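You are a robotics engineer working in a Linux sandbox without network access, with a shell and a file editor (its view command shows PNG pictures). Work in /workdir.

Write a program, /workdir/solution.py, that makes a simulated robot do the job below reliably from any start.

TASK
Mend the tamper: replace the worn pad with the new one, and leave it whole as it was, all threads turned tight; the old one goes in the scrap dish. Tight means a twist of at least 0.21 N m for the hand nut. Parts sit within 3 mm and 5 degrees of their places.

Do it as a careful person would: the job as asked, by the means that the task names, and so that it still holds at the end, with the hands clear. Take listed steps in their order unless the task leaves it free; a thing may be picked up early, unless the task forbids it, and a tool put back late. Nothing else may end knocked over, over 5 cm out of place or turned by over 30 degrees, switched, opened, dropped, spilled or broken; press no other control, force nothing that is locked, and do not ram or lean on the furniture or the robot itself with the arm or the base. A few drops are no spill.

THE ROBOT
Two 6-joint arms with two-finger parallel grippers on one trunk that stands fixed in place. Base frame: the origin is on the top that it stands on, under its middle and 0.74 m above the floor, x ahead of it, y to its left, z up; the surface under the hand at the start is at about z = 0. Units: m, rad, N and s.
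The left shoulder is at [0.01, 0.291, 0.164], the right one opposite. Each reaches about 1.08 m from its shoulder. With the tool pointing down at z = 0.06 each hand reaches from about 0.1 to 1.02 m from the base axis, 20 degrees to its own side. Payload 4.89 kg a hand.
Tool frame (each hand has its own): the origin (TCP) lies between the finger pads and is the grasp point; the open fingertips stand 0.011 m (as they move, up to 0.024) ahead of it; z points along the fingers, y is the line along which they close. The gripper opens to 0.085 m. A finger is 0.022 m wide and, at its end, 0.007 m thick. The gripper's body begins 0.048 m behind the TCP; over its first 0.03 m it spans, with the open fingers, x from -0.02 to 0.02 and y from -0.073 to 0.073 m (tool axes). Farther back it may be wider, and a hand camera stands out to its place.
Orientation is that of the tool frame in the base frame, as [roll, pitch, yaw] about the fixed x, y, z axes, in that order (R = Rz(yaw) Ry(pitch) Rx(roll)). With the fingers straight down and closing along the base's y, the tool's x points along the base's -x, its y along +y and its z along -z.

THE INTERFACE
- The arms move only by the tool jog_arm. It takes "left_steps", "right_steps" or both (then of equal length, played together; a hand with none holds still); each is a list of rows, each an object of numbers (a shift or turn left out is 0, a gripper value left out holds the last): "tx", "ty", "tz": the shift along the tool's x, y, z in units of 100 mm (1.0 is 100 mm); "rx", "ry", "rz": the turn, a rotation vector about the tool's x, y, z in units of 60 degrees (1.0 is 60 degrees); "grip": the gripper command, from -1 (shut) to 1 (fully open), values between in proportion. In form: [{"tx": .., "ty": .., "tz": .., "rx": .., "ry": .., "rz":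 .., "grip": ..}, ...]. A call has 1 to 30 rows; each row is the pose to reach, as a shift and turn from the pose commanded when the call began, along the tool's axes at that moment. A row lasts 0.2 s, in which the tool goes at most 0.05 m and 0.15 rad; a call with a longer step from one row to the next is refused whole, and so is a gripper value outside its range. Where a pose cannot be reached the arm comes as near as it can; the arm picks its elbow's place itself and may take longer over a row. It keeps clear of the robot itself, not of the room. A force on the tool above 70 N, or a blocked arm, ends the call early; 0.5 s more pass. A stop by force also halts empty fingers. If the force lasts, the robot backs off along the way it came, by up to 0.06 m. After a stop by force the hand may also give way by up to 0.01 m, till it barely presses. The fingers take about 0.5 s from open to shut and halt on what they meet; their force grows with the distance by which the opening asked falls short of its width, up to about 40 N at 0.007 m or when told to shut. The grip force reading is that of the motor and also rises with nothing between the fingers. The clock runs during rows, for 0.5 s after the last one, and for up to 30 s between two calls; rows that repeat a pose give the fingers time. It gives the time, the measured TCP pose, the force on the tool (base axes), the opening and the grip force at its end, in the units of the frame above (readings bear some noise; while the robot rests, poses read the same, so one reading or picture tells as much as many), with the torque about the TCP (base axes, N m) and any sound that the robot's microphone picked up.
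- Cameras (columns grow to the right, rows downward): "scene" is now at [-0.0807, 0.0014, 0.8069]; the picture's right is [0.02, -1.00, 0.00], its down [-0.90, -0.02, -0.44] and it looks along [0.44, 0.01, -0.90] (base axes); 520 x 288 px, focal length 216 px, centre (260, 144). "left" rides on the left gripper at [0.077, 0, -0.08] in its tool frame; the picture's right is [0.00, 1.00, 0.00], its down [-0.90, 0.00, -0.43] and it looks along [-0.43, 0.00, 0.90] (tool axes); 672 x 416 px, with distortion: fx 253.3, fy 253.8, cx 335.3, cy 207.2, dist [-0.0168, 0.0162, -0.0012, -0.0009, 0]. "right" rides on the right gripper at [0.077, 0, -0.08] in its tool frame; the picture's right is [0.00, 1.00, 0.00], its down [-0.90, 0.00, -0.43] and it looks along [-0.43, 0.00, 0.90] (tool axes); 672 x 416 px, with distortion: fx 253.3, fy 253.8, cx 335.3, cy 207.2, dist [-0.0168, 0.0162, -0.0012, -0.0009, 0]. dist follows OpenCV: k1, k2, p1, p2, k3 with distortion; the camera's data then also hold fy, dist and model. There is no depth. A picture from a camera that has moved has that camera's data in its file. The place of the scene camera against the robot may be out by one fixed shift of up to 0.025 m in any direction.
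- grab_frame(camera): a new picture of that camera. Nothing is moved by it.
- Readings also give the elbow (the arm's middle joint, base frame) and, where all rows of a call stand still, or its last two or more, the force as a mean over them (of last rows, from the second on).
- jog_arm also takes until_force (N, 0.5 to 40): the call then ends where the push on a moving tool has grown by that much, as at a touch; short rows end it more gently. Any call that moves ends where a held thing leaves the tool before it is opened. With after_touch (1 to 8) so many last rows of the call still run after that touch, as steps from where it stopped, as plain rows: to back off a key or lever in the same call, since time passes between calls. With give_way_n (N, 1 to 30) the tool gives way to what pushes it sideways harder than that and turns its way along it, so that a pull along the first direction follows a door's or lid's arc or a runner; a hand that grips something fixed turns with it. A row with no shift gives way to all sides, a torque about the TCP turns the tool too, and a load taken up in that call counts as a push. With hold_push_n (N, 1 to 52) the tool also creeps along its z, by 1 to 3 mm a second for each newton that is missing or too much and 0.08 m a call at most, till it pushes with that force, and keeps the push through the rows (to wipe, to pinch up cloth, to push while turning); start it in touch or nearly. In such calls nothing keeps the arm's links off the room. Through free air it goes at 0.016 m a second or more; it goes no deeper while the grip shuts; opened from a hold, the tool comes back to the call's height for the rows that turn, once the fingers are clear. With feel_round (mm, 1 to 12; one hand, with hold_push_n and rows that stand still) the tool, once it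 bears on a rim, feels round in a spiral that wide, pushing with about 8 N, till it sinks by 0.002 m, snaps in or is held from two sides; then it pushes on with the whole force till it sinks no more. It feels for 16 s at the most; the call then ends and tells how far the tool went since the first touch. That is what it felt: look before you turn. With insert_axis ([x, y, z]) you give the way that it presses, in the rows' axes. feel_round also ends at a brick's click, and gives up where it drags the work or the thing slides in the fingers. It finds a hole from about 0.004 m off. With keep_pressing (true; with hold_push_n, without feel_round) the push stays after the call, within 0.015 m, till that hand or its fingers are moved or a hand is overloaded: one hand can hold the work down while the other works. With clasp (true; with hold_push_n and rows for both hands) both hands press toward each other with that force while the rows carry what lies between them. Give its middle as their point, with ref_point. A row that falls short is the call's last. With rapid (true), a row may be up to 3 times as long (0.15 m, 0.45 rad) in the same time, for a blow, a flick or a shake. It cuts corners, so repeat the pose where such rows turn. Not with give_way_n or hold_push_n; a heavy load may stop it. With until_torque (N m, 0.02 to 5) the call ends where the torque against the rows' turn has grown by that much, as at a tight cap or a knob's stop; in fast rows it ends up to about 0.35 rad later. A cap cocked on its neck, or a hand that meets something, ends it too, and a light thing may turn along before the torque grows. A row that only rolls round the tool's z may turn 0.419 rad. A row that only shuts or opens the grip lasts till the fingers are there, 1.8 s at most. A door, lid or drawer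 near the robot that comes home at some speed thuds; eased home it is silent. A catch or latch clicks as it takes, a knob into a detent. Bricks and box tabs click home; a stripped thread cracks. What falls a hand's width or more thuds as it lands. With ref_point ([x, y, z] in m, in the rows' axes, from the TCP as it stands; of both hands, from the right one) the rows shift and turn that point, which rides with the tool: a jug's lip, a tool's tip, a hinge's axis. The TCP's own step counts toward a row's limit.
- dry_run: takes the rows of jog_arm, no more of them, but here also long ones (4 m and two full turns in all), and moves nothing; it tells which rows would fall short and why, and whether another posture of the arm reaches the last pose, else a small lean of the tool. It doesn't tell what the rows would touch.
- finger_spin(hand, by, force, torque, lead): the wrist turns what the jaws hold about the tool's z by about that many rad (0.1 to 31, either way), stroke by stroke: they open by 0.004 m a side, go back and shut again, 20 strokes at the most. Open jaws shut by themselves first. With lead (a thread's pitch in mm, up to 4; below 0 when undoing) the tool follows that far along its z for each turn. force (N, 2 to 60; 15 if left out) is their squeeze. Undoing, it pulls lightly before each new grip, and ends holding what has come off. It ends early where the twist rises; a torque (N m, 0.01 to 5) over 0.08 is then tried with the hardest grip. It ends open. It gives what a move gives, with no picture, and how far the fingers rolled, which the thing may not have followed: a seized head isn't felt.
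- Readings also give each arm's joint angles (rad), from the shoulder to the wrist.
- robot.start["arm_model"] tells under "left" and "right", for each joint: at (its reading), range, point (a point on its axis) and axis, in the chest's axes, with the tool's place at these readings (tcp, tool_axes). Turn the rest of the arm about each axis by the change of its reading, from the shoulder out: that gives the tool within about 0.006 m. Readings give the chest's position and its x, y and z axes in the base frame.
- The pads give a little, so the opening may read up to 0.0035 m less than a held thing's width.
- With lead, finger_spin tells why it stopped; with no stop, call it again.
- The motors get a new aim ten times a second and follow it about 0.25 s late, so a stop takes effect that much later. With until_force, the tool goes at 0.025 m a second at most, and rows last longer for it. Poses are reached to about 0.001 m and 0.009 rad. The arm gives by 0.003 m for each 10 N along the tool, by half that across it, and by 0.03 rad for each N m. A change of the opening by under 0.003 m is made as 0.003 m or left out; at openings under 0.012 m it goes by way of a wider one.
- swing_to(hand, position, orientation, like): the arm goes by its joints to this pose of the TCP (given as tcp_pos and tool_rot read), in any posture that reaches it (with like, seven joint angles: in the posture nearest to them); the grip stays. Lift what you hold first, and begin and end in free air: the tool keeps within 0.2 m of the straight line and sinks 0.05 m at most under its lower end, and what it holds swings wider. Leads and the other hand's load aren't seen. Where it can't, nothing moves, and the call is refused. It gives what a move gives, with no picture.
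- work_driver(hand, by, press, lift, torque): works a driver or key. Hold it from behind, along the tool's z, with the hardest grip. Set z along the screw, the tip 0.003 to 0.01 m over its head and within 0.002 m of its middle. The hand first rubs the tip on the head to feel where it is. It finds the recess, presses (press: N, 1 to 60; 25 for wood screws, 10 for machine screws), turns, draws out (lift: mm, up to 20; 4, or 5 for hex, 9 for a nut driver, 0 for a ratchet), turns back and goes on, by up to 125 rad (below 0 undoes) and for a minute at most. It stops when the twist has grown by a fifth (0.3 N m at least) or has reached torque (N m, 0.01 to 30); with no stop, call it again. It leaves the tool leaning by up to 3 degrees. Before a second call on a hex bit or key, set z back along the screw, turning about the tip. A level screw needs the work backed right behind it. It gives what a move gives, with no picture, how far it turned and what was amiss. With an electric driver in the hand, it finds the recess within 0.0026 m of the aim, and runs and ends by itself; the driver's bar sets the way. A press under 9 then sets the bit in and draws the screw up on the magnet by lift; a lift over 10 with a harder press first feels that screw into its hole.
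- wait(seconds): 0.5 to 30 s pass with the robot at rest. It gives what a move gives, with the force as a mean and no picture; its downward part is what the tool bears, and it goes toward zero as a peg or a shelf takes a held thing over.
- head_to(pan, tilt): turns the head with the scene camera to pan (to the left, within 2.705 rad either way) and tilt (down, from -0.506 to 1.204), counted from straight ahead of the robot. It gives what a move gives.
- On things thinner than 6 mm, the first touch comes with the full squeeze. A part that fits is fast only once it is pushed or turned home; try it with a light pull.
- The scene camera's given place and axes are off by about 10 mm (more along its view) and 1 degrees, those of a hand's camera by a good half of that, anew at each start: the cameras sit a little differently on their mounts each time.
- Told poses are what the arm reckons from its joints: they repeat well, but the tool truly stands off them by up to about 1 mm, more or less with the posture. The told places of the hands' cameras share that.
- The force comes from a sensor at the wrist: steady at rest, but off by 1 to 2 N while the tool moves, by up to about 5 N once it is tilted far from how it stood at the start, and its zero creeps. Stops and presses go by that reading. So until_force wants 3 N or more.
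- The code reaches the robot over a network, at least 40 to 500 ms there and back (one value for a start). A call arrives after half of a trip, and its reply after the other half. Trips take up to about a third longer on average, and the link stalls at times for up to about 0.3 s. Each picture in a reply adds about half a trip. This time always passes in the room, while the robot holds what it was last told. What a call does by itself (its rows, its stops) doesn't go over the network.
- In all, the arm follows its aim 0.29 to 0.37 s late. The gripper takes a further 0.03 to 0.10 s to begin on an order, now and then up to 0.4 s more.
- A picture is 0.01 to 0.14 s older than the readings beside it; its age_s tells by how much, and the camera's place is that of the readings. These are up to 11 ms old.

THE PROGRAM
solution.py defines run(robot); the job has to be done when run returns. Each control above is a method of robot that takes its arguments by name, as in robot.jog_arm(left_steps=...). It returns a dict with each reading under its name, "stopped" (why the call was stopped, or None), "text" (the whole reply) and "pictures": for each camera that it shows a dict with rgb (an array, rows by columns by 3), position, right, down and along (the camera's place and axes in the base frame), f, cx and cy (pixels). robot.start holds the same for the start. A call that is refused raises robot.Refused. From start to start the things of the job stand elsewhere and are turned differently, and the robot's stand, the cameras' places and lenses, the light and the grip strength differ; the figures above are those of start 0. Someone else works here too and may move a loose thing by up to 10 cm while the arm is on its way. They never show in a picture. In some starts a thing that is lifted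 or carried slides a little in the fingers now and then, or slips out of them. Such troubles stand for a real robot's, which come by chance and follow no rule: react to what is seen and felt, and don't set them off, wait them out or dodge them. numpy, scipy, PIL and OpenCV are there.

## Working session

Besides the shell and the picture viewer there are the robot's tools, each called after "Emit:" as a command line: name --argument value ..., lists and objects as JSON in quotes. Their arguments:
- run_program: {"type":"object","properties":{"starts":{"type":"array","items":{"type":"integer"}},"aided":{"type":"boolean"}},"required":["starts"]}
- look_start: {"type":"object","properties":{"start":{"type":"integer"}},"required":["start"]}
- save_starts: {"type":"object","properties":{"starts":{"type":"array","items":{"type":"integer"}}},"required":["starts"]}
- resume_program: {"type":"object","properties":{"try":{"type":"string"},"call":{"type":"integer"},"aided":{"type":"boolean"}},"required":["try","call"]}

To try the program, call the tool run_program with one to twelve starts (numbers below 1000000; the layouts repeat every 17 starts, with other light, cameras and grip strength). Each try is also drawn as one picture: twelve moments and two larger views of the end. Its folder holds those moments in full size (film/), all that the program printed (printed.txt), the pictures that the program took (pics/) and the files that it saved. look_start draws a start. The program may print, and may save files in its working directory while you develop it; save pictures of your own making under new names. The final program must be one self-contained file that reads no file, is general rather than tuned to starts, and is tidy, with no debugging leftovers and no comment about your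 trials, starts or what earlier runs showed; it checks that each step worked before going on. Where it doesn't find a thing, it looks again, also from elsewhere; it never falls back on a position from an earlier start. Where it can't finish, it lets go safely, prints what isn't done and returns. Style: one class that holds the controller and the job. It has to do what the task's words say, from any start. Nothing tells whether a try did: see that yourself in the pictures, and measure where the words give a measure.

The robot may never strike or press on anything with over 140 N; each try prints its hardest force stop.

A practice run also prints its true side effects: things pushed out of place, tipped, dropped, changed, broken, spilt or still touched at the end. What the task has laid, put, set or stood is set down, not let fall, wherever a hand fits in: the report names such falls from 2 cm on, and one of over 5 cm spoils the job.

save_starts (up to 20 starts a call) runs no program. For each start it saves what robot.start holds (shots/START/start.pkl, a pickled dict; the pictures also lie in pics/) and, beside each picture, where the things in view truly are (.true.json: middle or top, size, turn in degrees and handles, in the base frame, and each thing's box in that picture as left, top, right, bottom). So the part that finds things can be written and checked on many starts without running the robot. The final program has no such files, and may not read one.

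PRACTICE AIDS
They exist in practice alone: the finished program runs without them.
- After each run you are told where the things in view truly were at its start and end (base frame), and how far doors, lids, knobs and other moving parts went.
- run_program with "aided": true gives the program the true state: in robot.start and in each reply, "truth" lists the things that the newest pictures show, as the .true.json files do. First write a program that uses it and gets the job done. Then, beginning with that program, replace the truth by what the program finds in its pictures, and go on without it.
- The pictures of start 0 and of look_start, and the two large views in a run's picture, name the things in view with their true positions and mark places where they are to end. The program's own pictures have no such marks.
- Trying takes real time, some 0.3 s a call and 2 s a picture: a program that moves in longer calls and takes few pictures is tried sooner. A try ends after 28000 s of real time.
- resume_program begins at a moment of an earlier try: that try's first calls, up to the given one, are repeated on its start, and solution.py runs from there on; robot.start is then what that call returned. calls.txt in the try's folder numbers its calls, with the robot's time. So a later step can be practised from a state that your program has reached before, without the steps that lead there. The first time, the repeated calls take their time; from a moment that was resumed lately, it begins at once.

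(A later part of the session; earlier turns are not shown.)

```bash
cd /workdir; cat src/b_vision.py
```

```text
    # Seeing

    def look(self):
        """A view from the working hand's camera, with its colours set against those of the table."""
        picture = self.robot.grab_frame(camera=self.hand)['pictures'][self.hand]
        rgb = np.asarray(picture['rgb'], np.float32)
        if self.hand not in self.grey:
            level = rgb.mean(2)
            self.grey[self.hand] = np.median(rgb[(level > 40) & (level < 200) & (np.ptp(rgb, axis=2) < 0.3 * level)], 0)
        told = self.camera_pose(picture)
        self.view = Record(rgb=rgb / self.grey[self.hand], told=told, tool=told @ self.camera_to_tool[self.hand],
                           mount=self.mount[self.hand], calibrated=self.hand in self.calibrated,
                           gap=self.read('finger_gap'), focal=(picture['f'], picture.get('fy', picture['f'])),
                           centre=(picture['cx'], picture['cy']), dist=picture.get('dist', np.zeros(5)))
        if self.held:
            self.held.pose = self.view.tool @ self.grasp
        return self.view

    @staticmethod
    def camera_pose(picture):
        pose = frame(*picture['position'])
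        axes = np.array([picture['right'], picture['down'], picture['along']]).T
        pose[:3, :3] = Rotation.from_matrix(axes).as_matrix()
        return pose

    def in_sight(self, view, points):
        """Which of the points lie in the picture, hidden neither by the gripper nor by a known thing."""
        pixels = project(view, points)
        seen = ((pixels > 4) & (pixels < np.array(view.rgb.shape[1::-1]) - 5)).all(1)
        eye = camera_of(view)[:3, 3]
        rays = (points - eye) / norm(points - eye, axis=1, keepdims=True)
        balls = gripper_balls(view.gap)
        balls = balls[balls[:, 0] < 0.04]
        offsets = carry(view.tool, balls[:, :3]) - eye
        along = (rays @ offsets.T).clip(0, norm(points - eye, axis=1, keepdims=True))
        seen &= (norm(offsets - along[..., None] * rays[:, None], axis=2) > balls[:, 3] + 0.001).all(1)
        things = [Record(solids=item.solids, pose=view.tool @ inv(self.view.tool) @ item.pose)
                  if item is self.held else item for item in self.known()]
        return seen & ~hidden(points, eye, things)

    def trace(self, things, view, reach):
        """The things' outline points in sight: place, pixel and normal of the edge found within reach, direction."""
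        traced, eye = [np.zeros((0, 10))], camera_of(view)[:3, 3]
        for item in things:
            for solid in item.solids:
                colour = colour_of(item, solid)
                corners = carry(item.pose @ solid.pose, solid.corners)
                local = carry(inv(camera_of(view)), corners)
                if colour is None or local[:, 2].min() < 0.01:
                    continue
                points, ahead = walk_round(corners, local[:, :2] / local[:, 2:], None)
                pixels = project(view, points)
                normals = outward(pixels, project(view, ahead))
                span = np.ceil(np.clip(reach * view.focal[0] / local[:, 2].mean(), 2, 30))
                offsets = find_edges(view, colour, pixels, normals, span)
                directions = (ahead - points) / norm(ahead - points, axis=1, keepdims=True)
                alike = [other for other in item.solids if other is not solid and colour_of(item, other) is colour]
                merged = hidden(2 * points - eye, eye, [Record(solids=alike, pose=item.pose)])
                traced.append(np.hstack([points, pixels + offsets[:, None] * normals, normals, directions])[~merged])
        traced = np.vstack(traced)
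        return traced[self.in_sight(view, traced[:, :3])]

    def fit(self, things, views, slack, free, calibrate):
        """Move the things as one, in the ways that are free, till their outlines meet the views' edges.

        With calibrate, the camera's seat on the hand is fitted too. Gives the share of the outlines that was met.
        """
        free = [*free, *range(6, 12)] if calibrate else free
        scale = np.array([1, 1, 1, 20, 20, 20, 1, 1, 1, 2, 2, 2])[free] * 0.01

        def changes(values):
            full = np.zeros(12)
            full[free] = values * scale
            return axes @ frame(*full[:6]) @ inv(axes), frame(*full[6:])

        def misses(values):
            move, remount = changes(values)
            return np.concatenate([((project(view, carry(move, t[:, :3]), remount) - t[:, 3:5]) * t[:, 5:7]).sum(1)
                                   for view, t in zip(views, traces)] + [values])

        for reach in slack * np.array([1, 0.6, 0.3, 0.1, 0]):
            axes = frame(*middle_of(things[0], things[0].pose), yaw=heading_of(things[0].pose))
            traces = [t[np.isfinite(t[:, 3])] for t in (self.trace(things, view, reach) for view in views)]
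            solution = least_squares(misses, np.zeros(len(free)), loss='cauchy', f_scale=0.5 + 150 * reach, max_nfev=12)
            move, remount = changes(solution.x)
            self.put(things[0], move @ things[0].pose)
            views[0].mount[:] = views[0].mount @ remount
        return self.agreement(things, views)

    def agreement(self, things, views, unseen=0.0):
        """The share of the things' outlines in sight that lies on edges, in the direction where that is least.

        Where next to nothing is in sight, it comes to the value unseen.
        """
        in_sight, met = 2 * np.eye(2), 2 * np.eye(2) * unseen
        for view in views:
            t = self.trace(things, view, 0)
            on_edge = norm(project(view, t[:, :3]) - t[:, 3:5], axis=1) < 1.1
            in_sight += t[:, 7:9].T @ t[:, 7:9]
            met += t[on_edge, 7:9].T @ t[on_edge, 7:9]
        return eigvalsh(met, in_sight)[0]

    def with_nuts(self, item):
        return [item] + [nut for nut in self.nuts if item is self.tamper and nut.on_tamper is not None]

    def refine(self, item, views, slack=0.006, calibrate=False, perched=False):
        """Fit a thing; it keeps its pose unless the views bear out the new one. If perched, its height is open."""
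        before = item.pose
        free = [X, Y] if on_end(item) else [X, Y, YAW]
        if perched:
            free += [Z] if on_end(item) else [Z, PITCH] if item.round else [Z, PITCH, ROLL]
        quality = self.fit(self.with_nuts(item), views, slack, free, calibrate)
        if quality < item.good_fit and not calibrate:
            self.put(item, before)
        return quality

    def guesses(self, item, views, heights, others):
        """Put a thing, by turns, in the poses at these heights that the views make likely and the others leave open."""
        middle = -PI / 2 if item.pose is None else heading_of(item.pose)
        leaning = sorted({*item.tilts, 0.5}) if item.round else [0.0]
        lies = [(height, tilt) for height in heights for tilt in (leaning if height else item.tilts)]
        for (height, tilt), view in product(lies, views):
            rest = resting(item, tilt, height)
            self.put(item, rest)
            turns = [0.0] if on_end(item) else TURNS if item.round else middle + np.arange(-30, 30) * PI / 60
            rests = [frame(yaw=turn) @ rest for turn in TURNS[::2]] if turns is TURNS else [rest]
            poses = (place @ rest for place in likely_poses(self.with_nuts(item), view, turns) for rest in rests)
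            poses = (pose for pose in poses if plausible(item, pose, others, [view]))
            for pose in islice(poses, 24 if item.round else 5):
                self.put(item, pose)
                yield height

    def recognise(self, item, views):
        """Search views for a thing: on the table, then (a part, in two views) on other things. Tells if it is there."""
        last, mount = item.pose, views[0].mount.copy()
        others = [other for other in self.known() if other is not item and (item.width or other.on_tamper is None)]
        in_depth = item.width and len(views) > 1
        best, found = item.good_fit + (0.17 if in_depth else 0.25), None
        for height in self.guesses(item, views, (0.0, *PERCHES) if in_depth else [0.0], others):
            if height and best > 0.8:
                break
            quality = self.refine(item, views, 0.012, not views[0].calibrated, height > 0)
            quality += 0.1 * upright(item) - 0.05 * (height > 0)
            views[0].mount[:] = mount
            if quality > best and plausible(item, item.pose, others, views):
                best, found = quality, item.pose
        self.put(item, last if found is None else found)
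        return found is not None

    def seen_in_place(self, part, views):
        """Whether the views show that a part has dropped into its place on the tamper."""
        last, part.pose = part.pose, self.tamper.pose @ self.dropped_in(part)
        quality = self.agreement([part], views)
        part.pose = last
        return quality > 0.58

    def look_from(self, poses):
        """The view from the handiest of these tool poses, each with its cost; none if the arms get to none."""
        options = [(cost, hand, pose) for cost, pose in poses for hand in self.hands()]
        if self.approach((hand, [pose]) for hand, pose in self.ranked(options, self.read('finger_gap'))):
            yield self.look()

    def lookouts(self, item):
        """Go to either side of where a thing was last, and give the view from each."""
        for x, y, _ in [] if item.pose is None else carry(item.pose, np.array([[0, 0.08, 0], [0, -0.08, 0]])):
            yield from self.look_from((lean, tool_pose(x, y, 0.3, turn, lean)) for turn in TURNS for lean in (0, 0.45))

    def overviews(self, item):
        """Go from one high station to the next, the nearest to the thing first, and give the view from each."""
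        near = STATIONS[0] if item.pose is None else item.pose[:2, 3]
        for x, y in sorted(STATIONS, key=lambda station: norm(np.subtract(station, near))):
            yield from self.look_from([(0, tool_pose(x, y, 0.38, PI, 0.45))])

    def find(self, item, views=()):
        """Find a thing anew: in one of the views at hand, else in fresh ones from near by and from high up.

        A part that seems to lie askew or far off gets a closer look from both sides.
        A part that is nowhere to be seen may have dropped into its place on the tamper; the fingers will tell.
        """
        fresh = pairwise(chain(self.lookouts(item), self.overviews(item)))
        for group in chain(zip(views), fresh):
            if item.home is not None and self.seen_in_place(item, group):
                break
            if self.recognise(item, group):
                far = len(group) > 1 and max(norm((view.tool - item.pose)[:2, 3]) for view in group) > 0.18
                if not item.width or not (far or askew(item)):
                    return
                closer = list(self.lookouts(item))
                if closer and self.recognise(item, closer if len(closer) > 1 else [*closer, group[-1]]):
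                    return
        if item.home is None:
            raise RuntimeError(f'the {item.name} is nowhere to be seen')
        self.seat(item, self.dropped_in(item))

    def map_table(self, views):
        """Mark the cells where some view shows the bare table."""
        bare = np.zeros(PLAN.shape[:2], np.uint8)
        for view in views:
            plan = cv2.blur(np.nan_to_num(from_above(view, 0)), (2, 2))
            level = plan.mean(2)
            bare |= (level > 0.45) & (level < 1.8) & (np.ptp(plan, axis=2) < 0.13 * level)
        self.bare = cv2.erode(cv2.medianBlur(bare, 5), np.ones((7, 7))).astype(bool)
```

```bash
cd /workdir; cat src/c_plan.py src/d_move.py
```

```text
    # Planning

    def arm(self, hand, poses):
        """For each tool pose: balls round the arm's links, the wrist's roll, and whether the arm can take it."""
        side, shoulder = SIDE[hand], self.shoulder[hand]
        axis = poses[:, :3, 2]
        wrist = poses[:, :3, 3] - 0.242 * axis
        x, y, _ = (wrist - shoulder).T
        radius = np.hypot(x, y).clip(0.134)
        azimuth = np.arctan2(y, x) + side * np.arcsin(0.1333 / radius)
        ahead = np.stack([np.cos(azimuth), np.sin(azimuth), 0 * azimuth], 1)
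        inward = side * np.cross(ahead, UP)
        link = side * np.cross(inward, axis)
        link /= norm(link, axis=1, keepdims=True)
        forearm_end = wrist - 0.1 * link - 0.127 * inward
        reach, rise = ((forearm_end - shoulder) * ahead).sum(1), forearm_end[:, 2] - shoulder[2]
        span = np.hypot(reach, rise)
        slope = np.arctan2(rise, reach) + np.arccos(((0.425 ** 2 + span ** 2 - 0.392 ** 2) / (0.85 * span)).clip(-1, 1))
        elbow = shoulder + 0.425 * (np.cos(slope)[:, None] * ahead + np.sin(slope)[:, None] * UP)
        centres = ([shoulder + out * inward for out in (0.07, 0.11, 0.15)]
                   + [shoulder + 0.138 * inward + share * (elbow - shoulder) for share in (0.2, 0.4, 0.6, 0.8, 1)]
                   + [elbow + share * (forearm_end - elbow) for share in (0.25, 0.5, 0.75, 1)]
                   + [wrist - 0.1 * link, wrist])
        roll = np.arctan2((poses[:, :3, 1] * link).sum(1), -(poses[:, :3, 0] * link).sum(1))
        able = (radius > 0.228) & (span < 0.805) & (np.abs(roll) < ROLL_LIMIT) & (axis[:, 2] < -0.3)
        return Record(centres=np.stack(centres, 1), radii=np.array([0.08] * 3 + [0.06] * 11), roll=roll, able=able)

    def clearance(self, hand, poses, gap, skip=None, laden=False):
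        """For each tool pose, the room left round the arm, the gripper and, if laden, the held part."""
        poses = np.asarray(poses)
        things = [item for item in self.known() if item is not skip and item is not self.held]
        arm = self.arm(hand, poses)
        other = next(name for name in SIDE if name != hand)
        parked = self.arm(other, self.parking[other][None])
        balls = gripper_balls(gap)
        if laden and self.held:
            load = load_balls(self.held)
            balls = np.vstack([balls, np.hstack([carry(self.grasp, load[:, :3]), load[:, 3:]])])
        centres, radii = carry(poses, balls[:, :3]), balls[:, 3]
        links = np.hstack([arm.centres[:, :7], parked.centres.repeat(len(poses), 0)])
        apart = norm(centres[:, :, None] - links[:, None], axis=3) - np.append(arm.radii[:7], parked.radii)
        over_table = np.where(radii > 0.01, centres[..., Z], np.inf)
        room = np.minimum.reduce([distance(centres, things), apart.min(2), over_table, BACK - centres[..., X]]) - radii
        things = [item for item in things if item is not self.body]
        arm_room = np.minimum.reduce([distance(arm.centres, things), arm.centres[..., Z], BACK - arm.centres[..., X]])
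        return np.where(arm.able, np.hstack([room, arm_room - arm.radii]).min(1), -1)

    def line(self, hand, start, end, step=0.04):
        """Tool poses, a row apart, straight from start to end; the wrist rolls the way round that is open to it."""
        normal = np.cross(start[:3, 2], end[:3, 2])
        swing = normal * np.arctan2(norm(normal), start[:3, 2] @ end[:3, 2]) / max(norm(normal), 1e-9)
        twist = heading_of((Rotation.from_rotvec(swing).as_matrix() @ start[:3, :3]).T @ end[:3, :3])
        shift = end[:3, 3] - start[:3, 3]
        for turn in (twist, twist - np.copysign(2 * PI, twist)):
            count = int(np.ceil(max(norm(shift) / step, np.hypot(norm(swing), turn) / 0.125, 1)))
            share = np.arange(1, count + 1)[:, None] / count
            poses = np.tile(np.eye(4), (count, 1, 1))
            poses[:, :3, :3] = (Rotation.from_rotvec(share * swing).as_matrix() @ start[:3, :3]
                                @ Rotation.from_rotvec(share * turn * UP).as_matrix())
            poses[:, :3, 3] = start[:3, 3] + share * shift
            if np.abs(np.diff(self.arm(hand, np.array([start, *poses])).roll)).max() < PI:
                break
        return list(poses)

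    def route(self, hand, start, end):
        """Tool poses from start to end that keep clear of everything, or None."""
        gap = self.read('finger_gap', hand)
        at_start, at_end = self.clearance(hand, [start, end], gap, laden=True)
        if at_end < 0:
            return None
        ways = [[]]
        for height in (0.19, 0.28, 0.42):
            first, last = raised(start, to=height), raised(end, to=height)
            ways.append([first, last])
            for pose in (first, last):
                ways.append([first, frame(*(0.34, 0.05 * SIDE[hand]) - pose[:2, 3]) @ pose, last])
        best, most = None, 0.004
        for way in ways:
            legs = [(a, b) for a, b in pairwise([start, *way, end]) if not np.allclose(a, b)] or [(start, end)]
            poses = [pose for a, b in legs for pose in (*self.line(hand, a, b), b)][:-1]
            passed = [pose for a, b in legs for pose in self.line(hand, a, b, 0.012)]
            room = self.clearance(hand, passed, gap, laden=True).min()
            if room > min(0.012, at_start, at_end) - 0.002:
                return poses
            if room > most:
                best, most = poses, room
        return best

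    def ranked(self, options, gap, skip=None):
        """Those options (cost, hand, tool pose) that are clear, as (hand, tool pose), the handiest first.

        When a step keeps failing, chance gets a say in the order, so that other ways are tried.
        """
        scored, whim = [], 0.7 * np.clip(self.failures - 1, 0, 2)
        for hand in SIDE:
            own = [(cost, pose) for cost, name, pose in options if name == hand]
            if not own:
                continue
            costs, poses = map(np.array, zip(*own))
            room = self.clearance(hand, poses, gap, skip)
            rolls = self.arm(hand, np.array([self.tool(hand), *poses])).roll
            far = norm(poses[:, :3, 3] - self.shoulder[hand], axis=1)
            costs = (costs + 60 * (0.015 - room).clip(0) + 0.08 * np.abs(rolls[1:] - rolls[0]) + 0.04 * np.abs(rolls[1:])
                     + 6 * (far - 0.68).clip(0) + 6 * (0.28 - far).clip(0) + 0.5 * (hand != self.hand))
            costs += whim * (self.chance.random() + self.chance.random(len(costs)))
            scored += [(cost, hand, pose) for cost, pose, free in zip(costs, poses, room) if free > 0.001]
        return [(hand, pose) for _, hand, pose in sorted(scored, key=lambda entry: entry[0])]

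    def grips(self, part, gap):
        """Tool poses that grip a part with the fingers closing level, each with its cost. A bar on edge has none."""
        if on_end(part):
            holds = [(0, part.pinch * UP, heading_of(self.tamper.pose) + turn) for turn in TURNS]
        elif abs(part.pose[2, 1]) < 0.3:
            holds = [(0, part.pinch * UP, heading_of(part.pose) + turn) for turn in (0, PI)]
            holds += [(2, part.rim, heading_of(part.pose) + turn) for turn in (-PI / 2, PI / 2) if part.rim]
        else:
            holds = []
        balls = gripper_balls(gap)
        for (cost, point, heading), lean, higher in product(holds, LEANS, (0, 0.004) if askew(part) else (0,)):
            x, y, z = carry(part.pose, np.array([point]))[0]
            least = 0.0025 + 0.01 * np.cos(lean) + 0.011 * abs(np.sin(lean))
            pose = tool_pose(x, y, max(z, least) + higher, heading, lean) @ frame(z=-PINCH)
            if (distance(carry(pose, balls[:, :3]), [part]) > balls[:, 3]).all():
                yield cost + 2.5 * abs(lean) + 200 * higher, pose

    def spots(self, part, near):
        """Upright poses for a part on the bare table, well clear of all else, each with its cost; best first."""
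        turns = [0.0] if part.round else TURNS
        cells = PLAN[::6, ::6].reshape(-1, 2)
        cells = cells[(cells[:, 0] > 0.1) & (cells[:, 0] < 0.62) & (np.abs(cells[:, 1]) < 0.45)]
        poses = np.repeat([frame(yaw=heading_of(part.pose) + turn) for turn in turns], len(cells), 0)
        poses[:, :2, 3] = np.tile(cells, (len(turns), 1))
        balls = load_balls(part)[::2]
        points = carry(poses, balls[:, :3])
        others = [item for item in self.known() if item is not part]
        others += [ghost for name, ghost in self.reserved.items() if name != part.name]
        room = (distance(points, others) - balls[:, 3]).min(1)
        index = np.rint((points[..., :2] - PLAN[0, 0]) / CELL).astype(int).clip(0, np.array(PLAN.shape[:2]) - 1)
        usable = (room > 0.018) & self.bare[index[..., 0], index[..., 1]].all(1)
        cramped = (0.3 - cdist(poses[:, :2, 3], [shoulder[:2] for shoulder in self.shoulder.values()])).clip(0).sum(1)
        cramped += (0.18 - norm(poses[:, :2, 3], axis=1)).clip(0)
        costs = (3 * norm(poses[:, :2, 3] - near[:2, 3], axis=1) + 15 * (0.055 - room).clip(0) + 15 * cramped
                 + 0.15 * np.abs(np.repeat(turns, len(cells))))
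        return [(costs[i], poses[i]) for i in costs.argsort() if usable[i]]

    def places(self, part, target, tilt):
        """Poses in which a part may end on the tamper, in the dish or (with no target) on the table, with costs.

        A part that is laid on its side on the table is left with room to take it again from its top end.
        """
        if target is self.tamper:
            places = [(0, target.pose @ part.home)]
        elif target is self.dish:
            places = [(40 * abs(x), target.pose @ frame(x, 0, DISH_FLOOR)) for x in (0, 0.025, -0.025)]
        else:
            places = self.spots(part, part.pose if part.home is None else self.tamper.pose @ part.home)
            places = places[:12] + places[12:400:12]
        places = [(cost, pose @ frame(yaw=turn)) for cost, pose in places for turn in (TURNS if part.round else [0])]
        if places and tilt and target is None:
            regrips = [pose @ tool_pose(0.02, 0, 0.03, PI, max(LEANS)) for _, pose in places]
            room = np.maximum(*(self.clearance(hand, regrips, part.width + PLAY, part) for hand in SIDE))
            places = compress(places, room > 0.005)
        rest = resting(part, tilt)
        return [(cost + 4 * tilt, pose @ rest) for cost, pose in places]

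    def stroke(self, hand, pose, sense):
        """How far the wrist can roll round the nut at this tool pose, clockwise or (sense -1) the other way."""
        nut = min(self.nuts, key=lambda nut: norm(nut.pose[:3, 3] - pose[:3, 3]))
        poses = [raised(pose, 0.003) @ frame(yaw=sense * 0.19 * step) for step in range(31)]
        clear = self.clearance(hand, poses, nut.width + PLAY, nut) > 0.002
        return 0.19 * max(np.append(clear, False).argmin() - 1, 5)

    def for_turning(self, options, sense):
        """Those options that are plumb and leave room to turn a nut; the shorter the stroke, the higher the cost."""
        options = [(self.stroke(hand, pose, sense), hand, pose) for _, hand, pose in options if pose[2, 2] < -0.999]
        return [(-0.8 * stroke, hand, pose) for stroke, hand, pose in options if stroke > 1.8]

    # Moving

    def jog(self, rows, **guard):
        """Play rows on the working hand. Tells whether the guard (until_force or the like) stopped them."""
        rows = [{key: float(value) for key, value in row.items()} for row in rows]
        self.reading = self.robot.jog_arm(**{f'{self.hand}_steps': rows}, **guard)
        if self.held:
            self.held.pose = self.tool() @ self.grasp
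            if not self.holding(self.held):
                raise self.lose()
        stopped = self.reading['stopped']
        if stopped and not guard:
            self.caution = dict(until_force=15)
            raise RuntimeError(stopped)
        return bool(stopped)

    @staticmethod
    def aimed(pose):
        """A pose's orientation in whole steps of the arm's aim, which goes by half degrees."""
        angles = Rotation.from_matrix(pose[:3, :3]).as_euler('xyz', degrees=True)
        return Rotation.from_euler('xyz', np.round(2 * angles) / 2, degrees=True)

    def rows_to(self, poses):
        """Rows for tool poses, in whole steps of the arm's aim; a long turn goes on past half a circle."""
        back = self.aimed(self.tool()).inv()
        rows, turn = [], np.zeros(3)
        for pose in poses:
            shift = back.apply(np.round(pose[:3, 3] - self.read('tcp_pos'), 3))
            short = (back * self.aimed(pose)).as_rotvec()
            long = short * (1 - 2 * PI / max(norm(short), 1e-9))
            turn = long if norm(long - turn) < norm(short - turn) else short
            rows.append(dict(zip(('tx', 'ty', 'tz', 'rx', 'ry', 'rz'), map(float, (*shift * 10, *turn * 3 / PI)))))
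        return rows

    def follow(self, poses, **guard):
        """Go through tool poses and come to rest at the last. Tells whether the guard stopped the move."""
        poses = [*poses, poses[-1]]
        for first in range(0, len(poses), 23):
            if self.jog(self.rows_to(poses[first:first + 23]), **guard):
                return True
        if not guard and norm(self.tool()[:3, 3] - poses[-1][:3, 3]) > 0.008:
            raise RuntimeError('the arm fell short of its aim')
        return False

    def move(self, pose, step=0.04, **guard):
        return self.follow(self.line(self.hand, self.tool(), pose, step), **guard)

    def settle(self, pose):
        """Go to a pose in free air, as exactly as the arm's steps allow."""
        self.move(pose)
        for _ in range(2):
            if max(abs(value) for value in self.rows_to([pose])[0].values()) > 1e-4:
                self.follow([pose])

    def rise(self, by, step=0.04, **guard):
        """Go straight up or down from the pose last asked for, keeping any strain to the side as it is."""
        count = int(abs(by) / step) + 1
        shift = self.aimed(self.tool()).inv().apply(UP * round(by, 3) * 10)
        rows = [dict(zip(('tx', 'ty', 'tz'), shift * i / count)) for i in range(1, count + 1)]
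        return self.jog(rows + rows[-1:], **guard)

    def roll(self, angle, ahead, step=0.41, **guard):
        """Roll the wrist clockwise by angle while going ahead along the fingers."""
        count = int(abs(angle) / step) + 1
        rows = [dict(rz=share * angle * 3 / PI, tz=share * ahead * 10) for share in np.arange(1, count + 1) / count]
        if count > 29:
            return self.roll(angle / 2, ahead / 2, step, **guard) or self.roll(angle / 2, ahead / 2, step, **guard)
        return self.jog(rows + rows[-1:], **guard)

    def set_gap(self, gap):
        self.jog([dict(grip=min(gap / 0.0425 - 1, 1))])

    def height(self):
        return self.read('tcp_pos')[2]

    def park(self):
        here, there = self.tool(), self.parking[self.hand]
        if not np.allclose(here, there, atol=0.02):
            self.follow(self.route(self.hand, here, there) or self.line(self.hand, here, there))

    def switch_to(self, hand):
        if hand != self.hand:
            self.park()
            self.hand = hand

    def in_reach(self, poses):
        """Whether the robot itself finds these tool poses, one after the other, in reach."""
        stride = len(poses) // 28 + 1
        try:
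            reply = self.robot.dry_run(**{f'{self.hand}_steps': self.rows_to(poses[::-1][::stride][::-1])})
        except self.robot.Refused:
            return False
        return 'fall short' not in reply['text']

    def approach(self, plans):
        """Take the first plan (hand, tool poses) that can be carried out, go to its first pose and give its poses."""
        for hand, poses in islice(plans, 24):
            way = self.route(hand, self.tool(hand), poses[0])
            if way is not None:
                self.switch_to(hand)
                if self.in_reach(way + poses[1:]):
                    if self.follow(way, **self.caution):
                        raise RuntimeError(f'the {hand} hand met something on its way')
                    return poses
        return None
```

```bash
cd /workdir; cat src/e_job.py
```

```text
    # Handling parts

    @staticmethod
    def lifted(part, pose):
        """The tool pose that holds a part clear above where it is gripped or set down with this pose."""
        if (pose @ frame(z=PINCH))[2, 3] < part.pinch + 0.01:
            return raised(pose, 0.06)
        return raised(pose, to=STUD_TOP + 0.018 + part.pinch + PINCH)

    def close_in(self, base, hover):
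        """Measure a thing from here and again from the tool pose hover, which goes with the thing.

        Gives how far the thing is from where it was thought to be; or None, if it had to be found anew.
        """
        before = base.pose
        views = [self.look()]
        if self.refine(base, views) >= base.good_fit:
            self.move(base.pose @ inv(before) @ hover)
            views.append(self.look())
            self.refine(base, views, 0.002)
            if self.agreement(self.with_nuts(base), views[1:], unseen=1) >= base.good_fit:
                return base.pose @ inv(before)
        self.failures += 1
        self.find(base, [] if base.width else views[-1:])
        return None

    def grip_options(self, part, target, gap):
        """Grips (hand, tool pose) that let a part be put on the target; after those, any that let it be laid down."""
        options = [(cost, hand, pose) for cost, pose in self.grips(part, gap) for hand in SIDE]
        if self.threaded(part):
            yield from self.ranked(self.for_turning(options, -1), gap, part)
            return
        grips = self.ranked(options, gap, part)
        aims = [None] if target is None or target is self.tamper and askew(part) else [target, None]
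        for aim, tilt in product(aims, stances(part)):
            moves = np.array([pose @ inv(part.pose) for _, pose in self.places(part, aim, tilt)])
            for hand, pose in grips:
                if len(moves) and self.clearance(hand, moves @ pose, part.width + PLAY, part).max() > 0.001:
                    yield hand, pose

    def go_over(self, part, target):
        """Go high above a grip for a part. Gives its tool pose, or None."""
        for gap in (part.width + PLAY, part.width + LEAST_PLAY):
            plan = self.approach((hand, [raised(pose, to=LOOK_HEIGHT), pose])
                                 for hand, pose in self.grip_options(part, target, gap))
            if plan:
                return plan[1]
        return None

    def drag_aside(self, part):
        """Press the shut fingertips on a part and drag it toward open table. Small parts in its way go along."""
        part.misses = 0
        balls = load_balls(part)
        small = [item for item in self.known() if item.round and item.on_tamper is None and item is not part]
        large = [item for item in self.known() if not (item.round and item.on_tamper is None or item is part)]
        shifts = [length * frame(yaw=turn)[:3, X] for length in (0.025, 0.045) for turn in TURNS]
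        ways = carry(part.pose, balls[:, :3]) + np.linspace(0, shifts, 5)[1:, :, None]
        best = (distance(ways, large) - balls[:, 3]).min(2).sum(0).argmax()
        shift = frame(*shifts[best])
        poses = [(lean, tool_pose(*middle_of(part, part.pose), turn, lean) @ frame(z=-FINGERTIP))
                 for turn in TURNS for lean in LEANS[:3]]
        options = [(2.5 * lean, hand, pose) for lean, pose in poses for hand in SIDE
                   if self.clearance(hand, [shift @ pose], 0, part)[0] > 0.001]
        plan = self.approach((hand, [raised(pose, to=LOOK_HEIGHT), pose, shift @ pose])
                             for hand, pose in self.ranked(options, 0, part))
        if plan is None:
            return
        self.set_gap(0)
        self.move(raised(plan[1], to=bounds(part, part.pose)[1][Z] + FINGERTIP + 0.015))
        if self.lower(plan[1][Z, 3] - 0.006):
            self.move(shift @ self.tool(), 0.004, hold_push_n=10)
        self.rise(0.06)
        moved = [part] + [item for item in small if (distance(ways[:, best], [item]) < balls[:, 3] + 0.005).any()]
        for item in moved:
            item.pose = shift @ item.pose
        for item in moved:
            self.find(item)

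    def reach_for(self, part, target):
        """Go above a part, measure where it is, and lower the open fingers round it.

        A fallen part that they keep missing is dragged to where they have more room.
        """
        for _ in range(3):
            if part.misses > 1 and part.on_tamper is None and bounds(part, part.pose)[0][Z] < 0.03:
                self.drag_aside(part)
            base = part if part.on_tamper is None else self.tamper
            pose = self.go_over(part, target)
            if pose is None:
                part.misses += 1
                self.find(base)
                continue
            grip = inv(part.pose) @ pose
            self.set_gap(part.width + PLAY)
            if self.close_in(base, self.lifted(part, pose)) is not None:
                break
        else:
            raise self.miss(part, f'no way to grip the {part.name}')
        pose = part.pose @ grip
        gaps = part.width + np.linspace(PLAY, LEAST_PLAY, 3)
        gap = max(gaps, key=lambda gap: min(self.clearance(self.hand, [pose], gap)[0], 0.003))
        if gap < gaps[0]:
            self.set_gap(gap)
        self.settle(self.lifted(part, pose))
        if self.rise(pose[2, 3] - self.height(), 0.01, until_force=8):
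            raise self.miss(part, f'the fingers met something on their way to the {part.name}')
        self.grasp = inv(grip)
        self.grasp[[X, Z], 3] += (inv(self.tool()) @ pose)[[X, Z], 3]

    def clasp(self, part):
        self.set_gap(0)
        if not self.holding(part):
            raise self.miss(part, f'the fingers did not close on the {part.name}')
        part.misses = 0

    def lift(self, part):
        """Take the gripped part straight up and off whatever it is on. One that sticks is left on the tamper."""
        self.held, part.on_tamper = part, None
        if self.rise(self.lifted(part, self.tool())[2, 3] - self.height(), 0.01, until_force=15):
            self.lose()
            raise RuntimeError(f'the {part.name} sticks')

    def let_go(self, part):
        """Open the fingers and draw them up, clear of the part."""
        self.held = None
        self.set_gap(part.width + PLAY)
        self.rise(self.lifted(part, self.tool())[2, 3] - self.height())

    def lower(self, height):
        """Go straight down, gently, till the held part touches. Tells whether it did so above this tool height."""
        while self.height() > height + 0.002:
            way = max(height - self.height(), -0.055)
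            if self.rise(way, 0.002, until_force=5):
                return True
            if way > -0.055:
                break
        return False

    def outlooks(self, part, pose, target):
        """Ways in from above to a tool pose that sets the part down, such that the camera sees the target."""
        high, near = raised(pose, to=LOOK_HEIGHT), self.lifted(part, pose)
        if target is None:
            return [[near, pose]]
        if part.round:
            return [[high, near, pose]]
        return [[high @ frame(0.03, aside), raised(near, 0.03) @ frame(0.0, aside), near, pose]
                for aside in np.roll((0.1, -0.1), self.failures)]

    def carry_to(self, target):
        """Carry the held part to its place on the target, if any. Gives the tool poses above that place and in it."""
        part = self.held
        for _ in range(3):
            options = [(cost, self.hand, pose @ inv(self.grasp))
                       for tilt in stances(part) for cost, pose in self.places(part, target, tilt)]
            if target is self.tamper and part.name == 'hand nut':
                options = self.for_turning(options, 1)
            plan = self.approach((hand, way) for hand, pose in self.ranked(options, part.width + PLAY)
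                                 for way in self.outlooks(part, pose, target))
            if plan is None:
                break
            change = np.eye(4) if target is None else self.close_in(target, plan[1])
            if change is not None:
                return change @ plan[-2:]
        raise RuntimeError(f'no way to set the {part.name} down')

    def lay_down(self, target=None):
        """Set the held part down in the dish or on the table.

        One that touches far too early has met something or has slid in the fingers; another place will tell which.
        """
        part = self.held
        _, pose = self.carry_to(target)
        self.lower(pose[2, 3] - 0.04)
        part.pose = pose @ self.grasp
        if self.height() > pose[2, 3] + SLIDE:
            self.grasp = inv(self.tool()) @ part.pose
            self.bare[norm(PLAN - part.pose[:2, 3], axis=2) < 0.03] = False
            raise RuntimeError(f'the {part.name} touched too early on its way down')
        self.let_go(part)

    def press_home(self, height):
        """Lower the held part till it bears with the tool at this height, feeling for the way where it catches.

        A part that bears early and has no way further down has slid in the fingers, if they reach that far up it.
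        """
        overlap = bounds(self.held, np.eye(4))[1][Z] - self.held.pinch + SLIDE
        for _ in range(5):
            if not self.lower(height - 0.007):
                break
            caught = self.height()
            if caught < height + 0.0025:
                return
            self.jog([{}] * 3, hold_push_n=10, feel_round=4, insert_axis=list(map(float, -self.tool()[2, :3])))
            if self.height() > caught - 0.0015:
                if caught < height + overlap:
                    return
                break
        raise RuntimeError(f'the {self.held.name} does not go home')

    def put_on(self):
        """Put the held part in its place on the tamper; a nut is screwed on and tightened."""
        part = self.held
        above, pose = self.carry_to(self.tamper)
        self.settle(above)
        if part.name == 'hand nut':
            self.screw_on(part, pose)
        else:
            self.press_home(pose[2, 3])
        self.seat(part, part.home)
        self.let_go(part)

    # Threads

    @staticmethod
    def threaded(part):
        return part.name == 'hand nut' and part.on_tamper is not None

    def wrist(self):
        return self.arm(self.hand, self.tool()[None]).roll[0]

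    def holds_fast(self):
        """Whether the gripped nut stays down under a light pull."""
        before = self.height()
        self.rise(0.003)
        return self.height() < before + 0.001

    def regrip(self, nut, wrist):
        """Open the fingers, bring the wrist back to this roll and the tool to the nut's height, and grip again."""
        self.held = None
        self.set_gap(nut.width + 0.01)
        self.roll(wrist - self.wrist(), round(self.height() - nut.pose[2, 3] - nut.pinch - PINCH, 3))
        self.clasp(nut)

    def turn(self, angle, step=0.41, **guard):
        """Turn the gripped nut clockwise, following its thread. Tells whether the guard stopped it."""
        return self.roll(angle, angle * LEAD, step, **guard)

    def unscrew(self, nut):
        """Undo the gripped nut, stroke by stroke, till it is off its thread."""
        first, stroke = self.wrist(), self.stroke(self.hand, self.tool(), -1)
        for _ in range(int(2 * THREAD_LENGTH / LEAD / stroke)):
            self.turn(-stroke)
            if not self.holds_fast():
                return
            self.seat(nut, raised(nut.home, min((nut.on_tamper - nut.home)[2, 3] + stroke * LEAD, THREAD_LENGTH)))
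            self.regrip(nut, first)
        raise RuntimeError('the hand nut does not come off')

    def screw_on(self, nut, pose):
        """Start the held nut on its thread, run it down to where the tool has this pose, and tighten it."""
        first, stroke = self.wrist(), self.stroke(self.hand, pose, 1)
        for _ in range(3):
            self.press_home(pose[2, 3] + THREAD_LENGTH - 0.0007)
            self.turn(stroke)
            if self.holds_fast():
                break
            self.roll(-stroke, 0)
        else:
            raise RuntimeError('the hand nut does not catch its thread')
        left, snug = THREAD_LENGTH, False
        for _ in range(int(1.6 * THREAD_LENGTH / LEAD / stroke) + 3):
            left -= (self.wrist() - first) * LEAD
            self.seat(nut, raised(nut.home, max(left, 0.0005)))
            self.regrip(nut, first)
            if snug and left < 0.002:
                return self.tighten(nut, first)
            snug = self.turn(stroke, 0.41 if left > (stroke + PI) * LEAD else 0.15, until_torque=SNUG)
        raise RuntimeError('the hand nut does not run down its thread')

    def tighten(self, nut, first):
        """Turn the snug nut slowly, stroke by stroke, till it has twice been measured to bear a firm twist."""
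        firm = 0
        for _ in range(12):
            self.turn(1.1, 0.04, until_torque=TIGHT)
            firm += abs(self.read('ft_torque')[2]) > FIRM
            if firm == 2:
                return
            self.regrip(nut, first)
        raise RuntimeError('the hand nut does not get tight')

    # The job

    def calibrate(self, overview):
        """Find how the working hand's camera really sits, from views of the tamper from all sides.

        The camera's error turns with the hand, so the tamper is amid the places where it seems to be.
        """
        views = [overview]
        for along, height in ((0.0, 0.3), (0.06, 0.19), (-0.06, 0.19)):
            x, y, _ = carry(self.tamper.pose, np.array([[along, 0, 0]]))[0]
            poses = [tool_pose(x, y, height, heading_of(self.tamper.pose) + turn) for turn in TURNS[::3]]
            while poses:
                pose = poses.pop(np.abs(self.arm(self.hand, np.array(poses)).roll - self.wrist()).argmin())
                if self.approach([(self.hand, [pose])]):
                    views.append(self.look())
        places = [self.tamper.pose[:2, 3] for view in views[1:5] if self.recognise(self.tamper, [view])]
        if len(views) < 6 or not places:
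            raise RuntimeError(f'the {self.hand} camera does not get enough views of the tamper')
        self.put(self.tamper, frame(*np.median(places, 0), yaw=heading_of(self.tamper.pose)))
        for slack in (0.025, 0.012, 0.006):
            quality = self.refine(self.tamper, views, slack, calibrate=True)
        if quality < 0.55:
            raise RuntimeError(f'the {self.hand} camera could not be calibrated')
        self.calibrated.add(self.hand)
        for view in views:
            view.calibrated = True
        return views

    def survey(self):
        """Park the arms, calibrate both cameras and find the things of the job."""
        self.calibrated.clear()
        overviews, views = [], []
        self.switch_to('right')
        self.switch_to('left')
        for hand, station in zip(SIDE, STATIONS):
            self.mount[hand] = np.eye(4)
            if not self.approach([(hand, [tool_pose(*station, 0.38, PI, 0.45)])]):
                raise RuntimeError(f'the {hand} hand cannot get over the table')
            overviews.append(self.look())
            if not self.calibrated:
                self.find(self.tamper, overviews)
                self.switch_to(hand)
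            views += self.calibrate(overviews[-1])
            if self.leaflet.pose is None:
                self.find(self.leaflet, views)
        self.refine(self.leaflet, views, 0.01)
        for item in (self.dish, self.new_pad):
            self.find(item, overviews)
        self.map_table(overviews)
        for bar in (self.top_bar, self.guide_bar):
            for _, pose in self.spots(bar, bar.pose)[:1]:
                self.reserved[bar.name] = Record(solids=bar.solids, pose=pose)

    def worn_pad(self):
        """Tell the worn pad, which is brown, from the others."""
        for view in chain(self.lookouts(self.tamper), self.overviews(self.tamper)):
            browns = []
            for pad in self.pads:
                points = carry(pad.pose, drum(0.03, 0, 0).corners + 0.0187 * UP)
                colours = colours_at(view, project(view, points)[None])[0][self.in_sight(view, points)]
                browns.append(np.median(colours @ (1, 0, -1) / colours.sum(1)) if len(colours) > 20 else 0)
            if sum(brown > 0.2 for brown in browns) == 1:
                worn = self.pads[np.argmax(browns)]
                worn.name, worn.solids[0].colour, worn.solids[1].colour = 'worn pad', BROWN, BROWN
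                return worn
        raise RuntimeError('the worn pad cannot be told from the others')

    def check_dish(self, pad):
        """Make sure that the dish is still round the pad that was just set down."""
        view = self.look()
        if self.refine(self.dish, [view]) < self.dish.good_fit:
            self.find(self.dish, [view])
        if (np.abs(bounds(pad, inv(self.dish.pose) @ pad.pose))[:, :2] > self.dish.solids[0].half[:2] + 0.002).any():
            raise RuntimeError('the worn pad is not in the dish')

    def bring(self, part, target):
        """Bring a part onto the tamper, into the dish or (with no target) onto the table."""
        self.reach_for(part, target)
        crooked = askew(part)
        self.clasp(part)
        if self.threaded(part):
            self.unscrew(part)
        self.lift(part)
        if target is not self.tamper:
            self.lay_down(target)
        elif crooked:
            raise RuntimeError(f'the {part.name} has to be stood on the table first')
        else:
            self.put_on()
        if target is self.dish:
            self.check_dish(part)

    def recover(self):
        """Get clear of the work, and lay down what the hand still holds."""
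        if self.held:
            self.lift(self.held)
            self.lay_down()
        else:
            self.set_gap(max(self.read('finger_gap'), 0.04))
            self.rise(max(0.17 - self.height(), 0), 0.01, until_force=30)

    def persist(self, step, *arguments):
        """Carry a step out, through any setbacks."""
        self.failures, self.caution = 0, {}
        end = self.reading['time_s'] + PATIENCE
        for _ in range(TRIES):
            try:
                if self.setback:
                    self.recover()
                self.setback = None
                return step(*arguments)
            except (RuntimeError, self.robot.Refused) as setback:
                self.setback = setback
                self.failures += 1
            if self.reading['time_s'] > end:
                break
        raise RuntimeError(self.setback)

    def withdraw(self):
        """Set down what is still held, right where it is if need be, and take the hand out of the way."""
        try:
            self.persist(self.park)
        except RuntimeError:
            if self.held:
                self.lower(0.02)
                self.let_go(self.held)
                self.park()

    def mend(self):
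        stack = [*self.nuts, self.top_bar, *self.spacers, self.guide_bar]
        todo = ['take the tamper apart', 'put the worn pad in the scrap dish', 'fit the new pad', 'build the tamper up']
        try:
            self.persist(self.survey)
            for part in stack:
                self.persist(self.bring, part, None)
            todo.pop(0)
            worn = self.persist(self.worn_pad)
            self.persist(self.bring, worn, self.dish)
            todo.pop(0)
            self.new_pad.home = worn.home
            self.persist(self.bring, self.new_pad, self.tamper)
            todo.pop(0)
            for part in reversed(stack):
                self.persist(self.bring, part, self.tamper)
            print('The tamper is mended.')
        except RuntimeError as reason:
            print(f'Stopped: {reason}. Not done: {", ".join(todo)}.')
        try:
            self.withdraw()
        except (RuntimeError, self.robot.Refused) as reason:
            print(f'The hand could not be drawn back: {reason}.')


def run(robot):
    Mender(robot).mend()
```

```bash
cd /workdir; cat > dev/bench_an.py <<'EOF'
import pickle, numpy as np, sys
from numpy.linalg import norm
B=[]
for i in (0,1):
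    with open(f'/workdir/dev/bench_{i}.pkl','rb') as f:
        while True:
            try: B.append(pickle.load(f))
            except Exception: break
FIX={('020_start85','worn pad'):(0.353,-0.163,0.022),('020_start90','new pad'):None}
def truth(b):
    if b['truth']: return np.array(b['truth'][0]['centre'])
    return None
if __name__=='__main__':
    for b in B:
        t=truth(b); C=[c for c in b['C'] if c['ok']]
        for c in C: c['d']=np.nan if t is None else norm(c['mid']-t)
        good=[c for c in C if c['d']<0.007]; bad=[c for c in C if not c['d']<0.007]
        def s(c): return 'q%.2f/%.2f/%.2f h%.3f t%3.0f d%4.0f cov%s lv%s in%.2f n%s'%(c['q11'],c['q17'],c['q22'],c['foot'],np.degrees(np.arccos(np.clip(c['pose'][2,2],-1,1))),c['d']*1000,np.round(c['cover'],2),np.round(c['level'],2),c['inside'],c['n'])
        print(b['run'],b['pair'],b['name'],len(C))
        if good: print('    G',s(max(good,key=lambda c:c['q11'])))
        if bad: print('    B',s(max(bad,key=lambda c:c['q11'])))
EOF
python3 dev/bench_an.py; cat /tmp/b0.txt /tmp/b1.txt | wc -l
```

```text
020_start94 (33, 34) top bar 7
    G q0.75/0.89/0.89 h0.088 t  0 d   0 cov[1. 1.] lv[0.63 0.77] in0.00 n[131, 144]
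    B q0.38/0.41/0.41 h0.034 t  4 d 182 cov[0.92 0.37] lv[0.53 0.07] in0.04 n[73, 135]
020_start94 (35, 36) top bar 7
    G q0.74/0.89/0.89 h0.087 t  0 d   0 cov[1. 1.] lv[0.73 0.58] in0.00 n[131, 145]
020_start94 (41, 42) spacer 50
    B q0.55/0.72/0.72 h0.070 t 99 d 228 cov[nan  1.] lv[ nan 1.41] in0.00 n[0, 29]
020_start94 (42, 43) spacer 59
    B q0.64/0.64/0.65 h0.063 t 76 d 234 cov[1. 1.] lv[1.41 1.02] in0.00 n[26, 13]
020_start94 (63, 64) worn pad 9
    G q0.53/0.64/0.75 h0.000 t 90 d   2 cov[1. 1.] lv[0.41 0.37] in0.00 n[74, 73]
    B q0.42/0.51/0.51 h0.000 t  0 d 306 cov[0.74  nan] lv[0.19  nan] in0.18 n[44, 0]
020_start94 (64, 65) worn pad 11
    B q0.53/0.76/0.81 h0.000 t  0 d 315 cov[ nan 0.95] lv[ nan 0.25] in0.23 n[0, 40]
020_start92 (35, 36) guide bar 10
    G q0.83/0.88/0.88 h0.000 t  0 d   1 cov[1. 1.] lv[0.73 0.81] in0.00 n[245, 232]
    B q0.44/0.59/0.62 h0.002 t  3 d  55 cov[0.89 0.85] lv[0.7  0.79] in0.02 n[211, 230]
020_start92 (37, 38) guide bar 13
    G q0.87/0.95/0.96 h0.000 t  0 d   2 cov[1. 1.] lv[0.77 1.01] in0.00 n[247, 255]
    B q0.48/0.61/0.66 h0.002 t  1 d  54 cov[0.89 0.98] lv[0.74 0.99] in0.02 n[211, 203]
020_start90 (33, 34) hand nut 40
    G q0.81/0.93/0.93 h-0.000 t180 d   1 cov[1. 1.] lv[0.5  0.49] in0.00 n[29, 32]
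    B q0.45/0.60/0.61 h0.000 t 90 d   9 cov[1. 1.] lv[0.51 0.5 ] in0.00 n[30, 32]
020_start90 (43, 44) spacer 9
    B q0.39/0.42/0.39 h0.062 t 87 d nan cov[1. 1.] lv[0.84 1.16] in0.00 n[34, 31]
020_start90 (44, 45) spacer 24
    B q0.44/0.44/0.44 h0.065 t 94 d nan cov[1.   0.92] lv[1.02 0.87] in0.00 n[33, 25]
020_start90 (57, 58) guide bar 15
    B q0.62/0.66/0.60 h0.052 t  1 d nan cov[1. 1.] lv[0.86 0.88] in0.00 n[204, 195]
020_start90 (59, 60) guide bar 9
    B q0.70/0.72/0.72 h0.052 t  0 d nan cov[1. 1.] lv[0.85 0.9 ] in0.00 n[203, 217]
020_start90 (73, 74) new pad 30
    B q0.57/0.64/0.67 h0.000 t 91 d nan cov[0.93 0.84] lv[0.79 0.74] in0.00 n[74, 70]
020_start90 (74, 75) new pad 55
    B q0.59/0.67/0.68 h0.000 t 90 d nan cov[0.85 0.93] lv[0.74 0.87] in0.00 n[70, 55]
020_start88 (32, 33) top bar 7
    G q0.77/0.80/0.80 h0.089 t  1 d   2 cov[1. 1.] lv[0.94 0.58] in0.00 n[165, 135]
    B q0.51/0.51/0.51 h0.064 t 11 d  21 cov[1.   0.72] lv[0.94 0.13] in0.17 n[153, 139]
020_start88 (34, 35) top bar 6
    G q0.94/0.95/0.95 h0.087 t  1 d   2 cov[1. 1.] lv[0.82 0.62] in0.00 n[150, 182]
    B q0.35/0.46/0.46 h0.050 t 29 d  37 cov[0. 1.] lv[-0.58  0.61] in0.50 n[80, 88]
020_start88 (57, 58) new pad 43
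    G q0.96/0.96/0.96 h0.000 t  0 d   2 cov[0.76 0.75] lv[0.49 0.49] in0.00 n[47, 48]
    B q0.65/0.80/0.85 h0.041 t  1 d 215 cov[nan 0.6] lv[ nan 0.27] in0.06 n[0, 39]
020_start88 (66, 67) guide bar 2
    B q0.82/0.91/0.94 h0.000 t  0 d nan cov[1. 1.] lv[0.56 0.6 ] in0.00 n[256, 256]
020_start88 (78, 79) spacer 20
    B q0.38/0.43/0.43 h0.000 t 90 d 423 cov[1.   0.45] lv[0.32 0.08] in0.00 n[23, 9]
020_start88 (79, 80) spacer 24
    B q0.39/0.44/0.44 h0.062 t 62 d  26 cov[1. 1.] lv[0.88 0.89] in0.00 n[34, 28]
020_start93 (28, 29) hand nut 26
    B q0.94/0.94/0.94 h0.110 t148 d   8 cov[0.99 1.  ] lv[0.56 0.45] in0.00 n[49, 41]
020_start93 (30, 31) hand nut 36
    G q0.48/0.62/0.69 h0.107 t 68 d   5 cov[1.   0.99] lv[0.35 0.57] in0.05 n[41, 49]
    B q0.43/0.43/0.43 h-0.003 t 44 d 317 cov[1. 1.] lv[0.32 0.25] in0.43 n[12, 14]
020_start93 (45, 46) hand nut 19
    B q0.43/0.43/0.43 h-0.003 t 73 d2339 cov[1. 1.] lv[0.28 0.23] in0.44 n[18, 20]
020_start93 (46, 47) hand nut 29
    B q0.58/0.58/0.58 h-0.004 t 61 d2339 cov[1. 1.] lv[0.25 0.19] in0.50 n[13, 13]
020_start91 (32, 33) hand nut 46
    G q0.90/0.90/0.90 h0.000 t 44 d   4 cov[1. 1.] lv[0.33 0.68] in0.00 n[30, 34]
    B q0.46/0.46/0.46 h-0.001 t 83 d 242 cov[1. 1.] lv[0.26 0.26] in0.36 n[11, 13]
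020_start91 (34, 35) hand nut 54
    G q0.90/0.90/0.90 h0.000 t 44 d   3 cov[1. 1.] lv[0.71 0.67] in0.00 n[34, 31]
    B q0.40/0.41/0.41 h0.006 t 73 d 209 cov[1. 1.] lv[0.26 0.24] in0.22 n[35, 30]
020_start91 (50, 51) worn pad 20
    G q0.73/0.79/0.79 h0.002 t105 d   4 cov[1. 1.] lv[0.31 0.28] in0.00 n[63, 16]
    B q0.53/0.72/0.77 h0.010 t 14 d  37 cov[1. 1.] lv[0.26 0.3 ] in0.00 n[78, 17]
020_start91 (52, 53) worn pad 33
    G q0.74/0.81/0.81 h-0.002 t106 d   2 cov[1. 1.] lv[0.37 0.32] in0.00 n[66, 64]
    B q0.45/0.55/0.59 h-0.002 t 50 d  18 cov[0.9  0.77] lv[0.35 0.26] in0.00 n[70, 68]
020_start91 (70, 71) spacer 18
    B q0.44/0.44/0.42 h0.065 t 97 d  22 cov[1. 1.] lv[1.05 1.23] in0.00 n[37, 37]
020_start91 (71, 72) spacer 7
    B q0.42/0.42/0.42 h0.067 t 39 d 263 cov[nan  1.] lv[ nan 0.79] in0.06 n[0, 23]
020_start89 (26, 27) hand nut 8
    B q0.42/0.45/0.46 h-0.001 t 65 d 332 cov[1. 1.] lv[0.34 0.34] in0.47 n[22, 15]
020_start89 (27, 28) hand nut 69
    G q0.93/0.93/0.93 h0.108 t 33 d   3 cov[1. 1.] lv[0.7  0.57] in0.17 n[44, 32]
    B q0.90/0.90/0.90 h0.108 t129 d   8 cov[1. 1.] lv[0.71 0.57] in0.02 n[43, 32]
020_start89 (52, 53) worn pad 64
    G q0.86/0.92/0.92 h0.011 t112 d   3 cov[1. 1.] lv[0.3  0.37] in0.02 n[44, 62]
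    B q0.54/0.61/0.61 h0.011 t110 d  21 cov[0.94 1.  ] lv[0.26 0.34] in0.28 n[34, 40]
020_start89 (54, 55) worn pad 21
    G q0.72/0.87/0.87 h0.013 t109 d   2 cov[1. 1.] lv[0.36 0.39] in0.02 n[59, 68]
    B q0.45/0.49/0.49 h0.005 t125 d  36 cov[0.89 0.85] lv[0.27 0.28] in0.25 n[49, 56]
35
```

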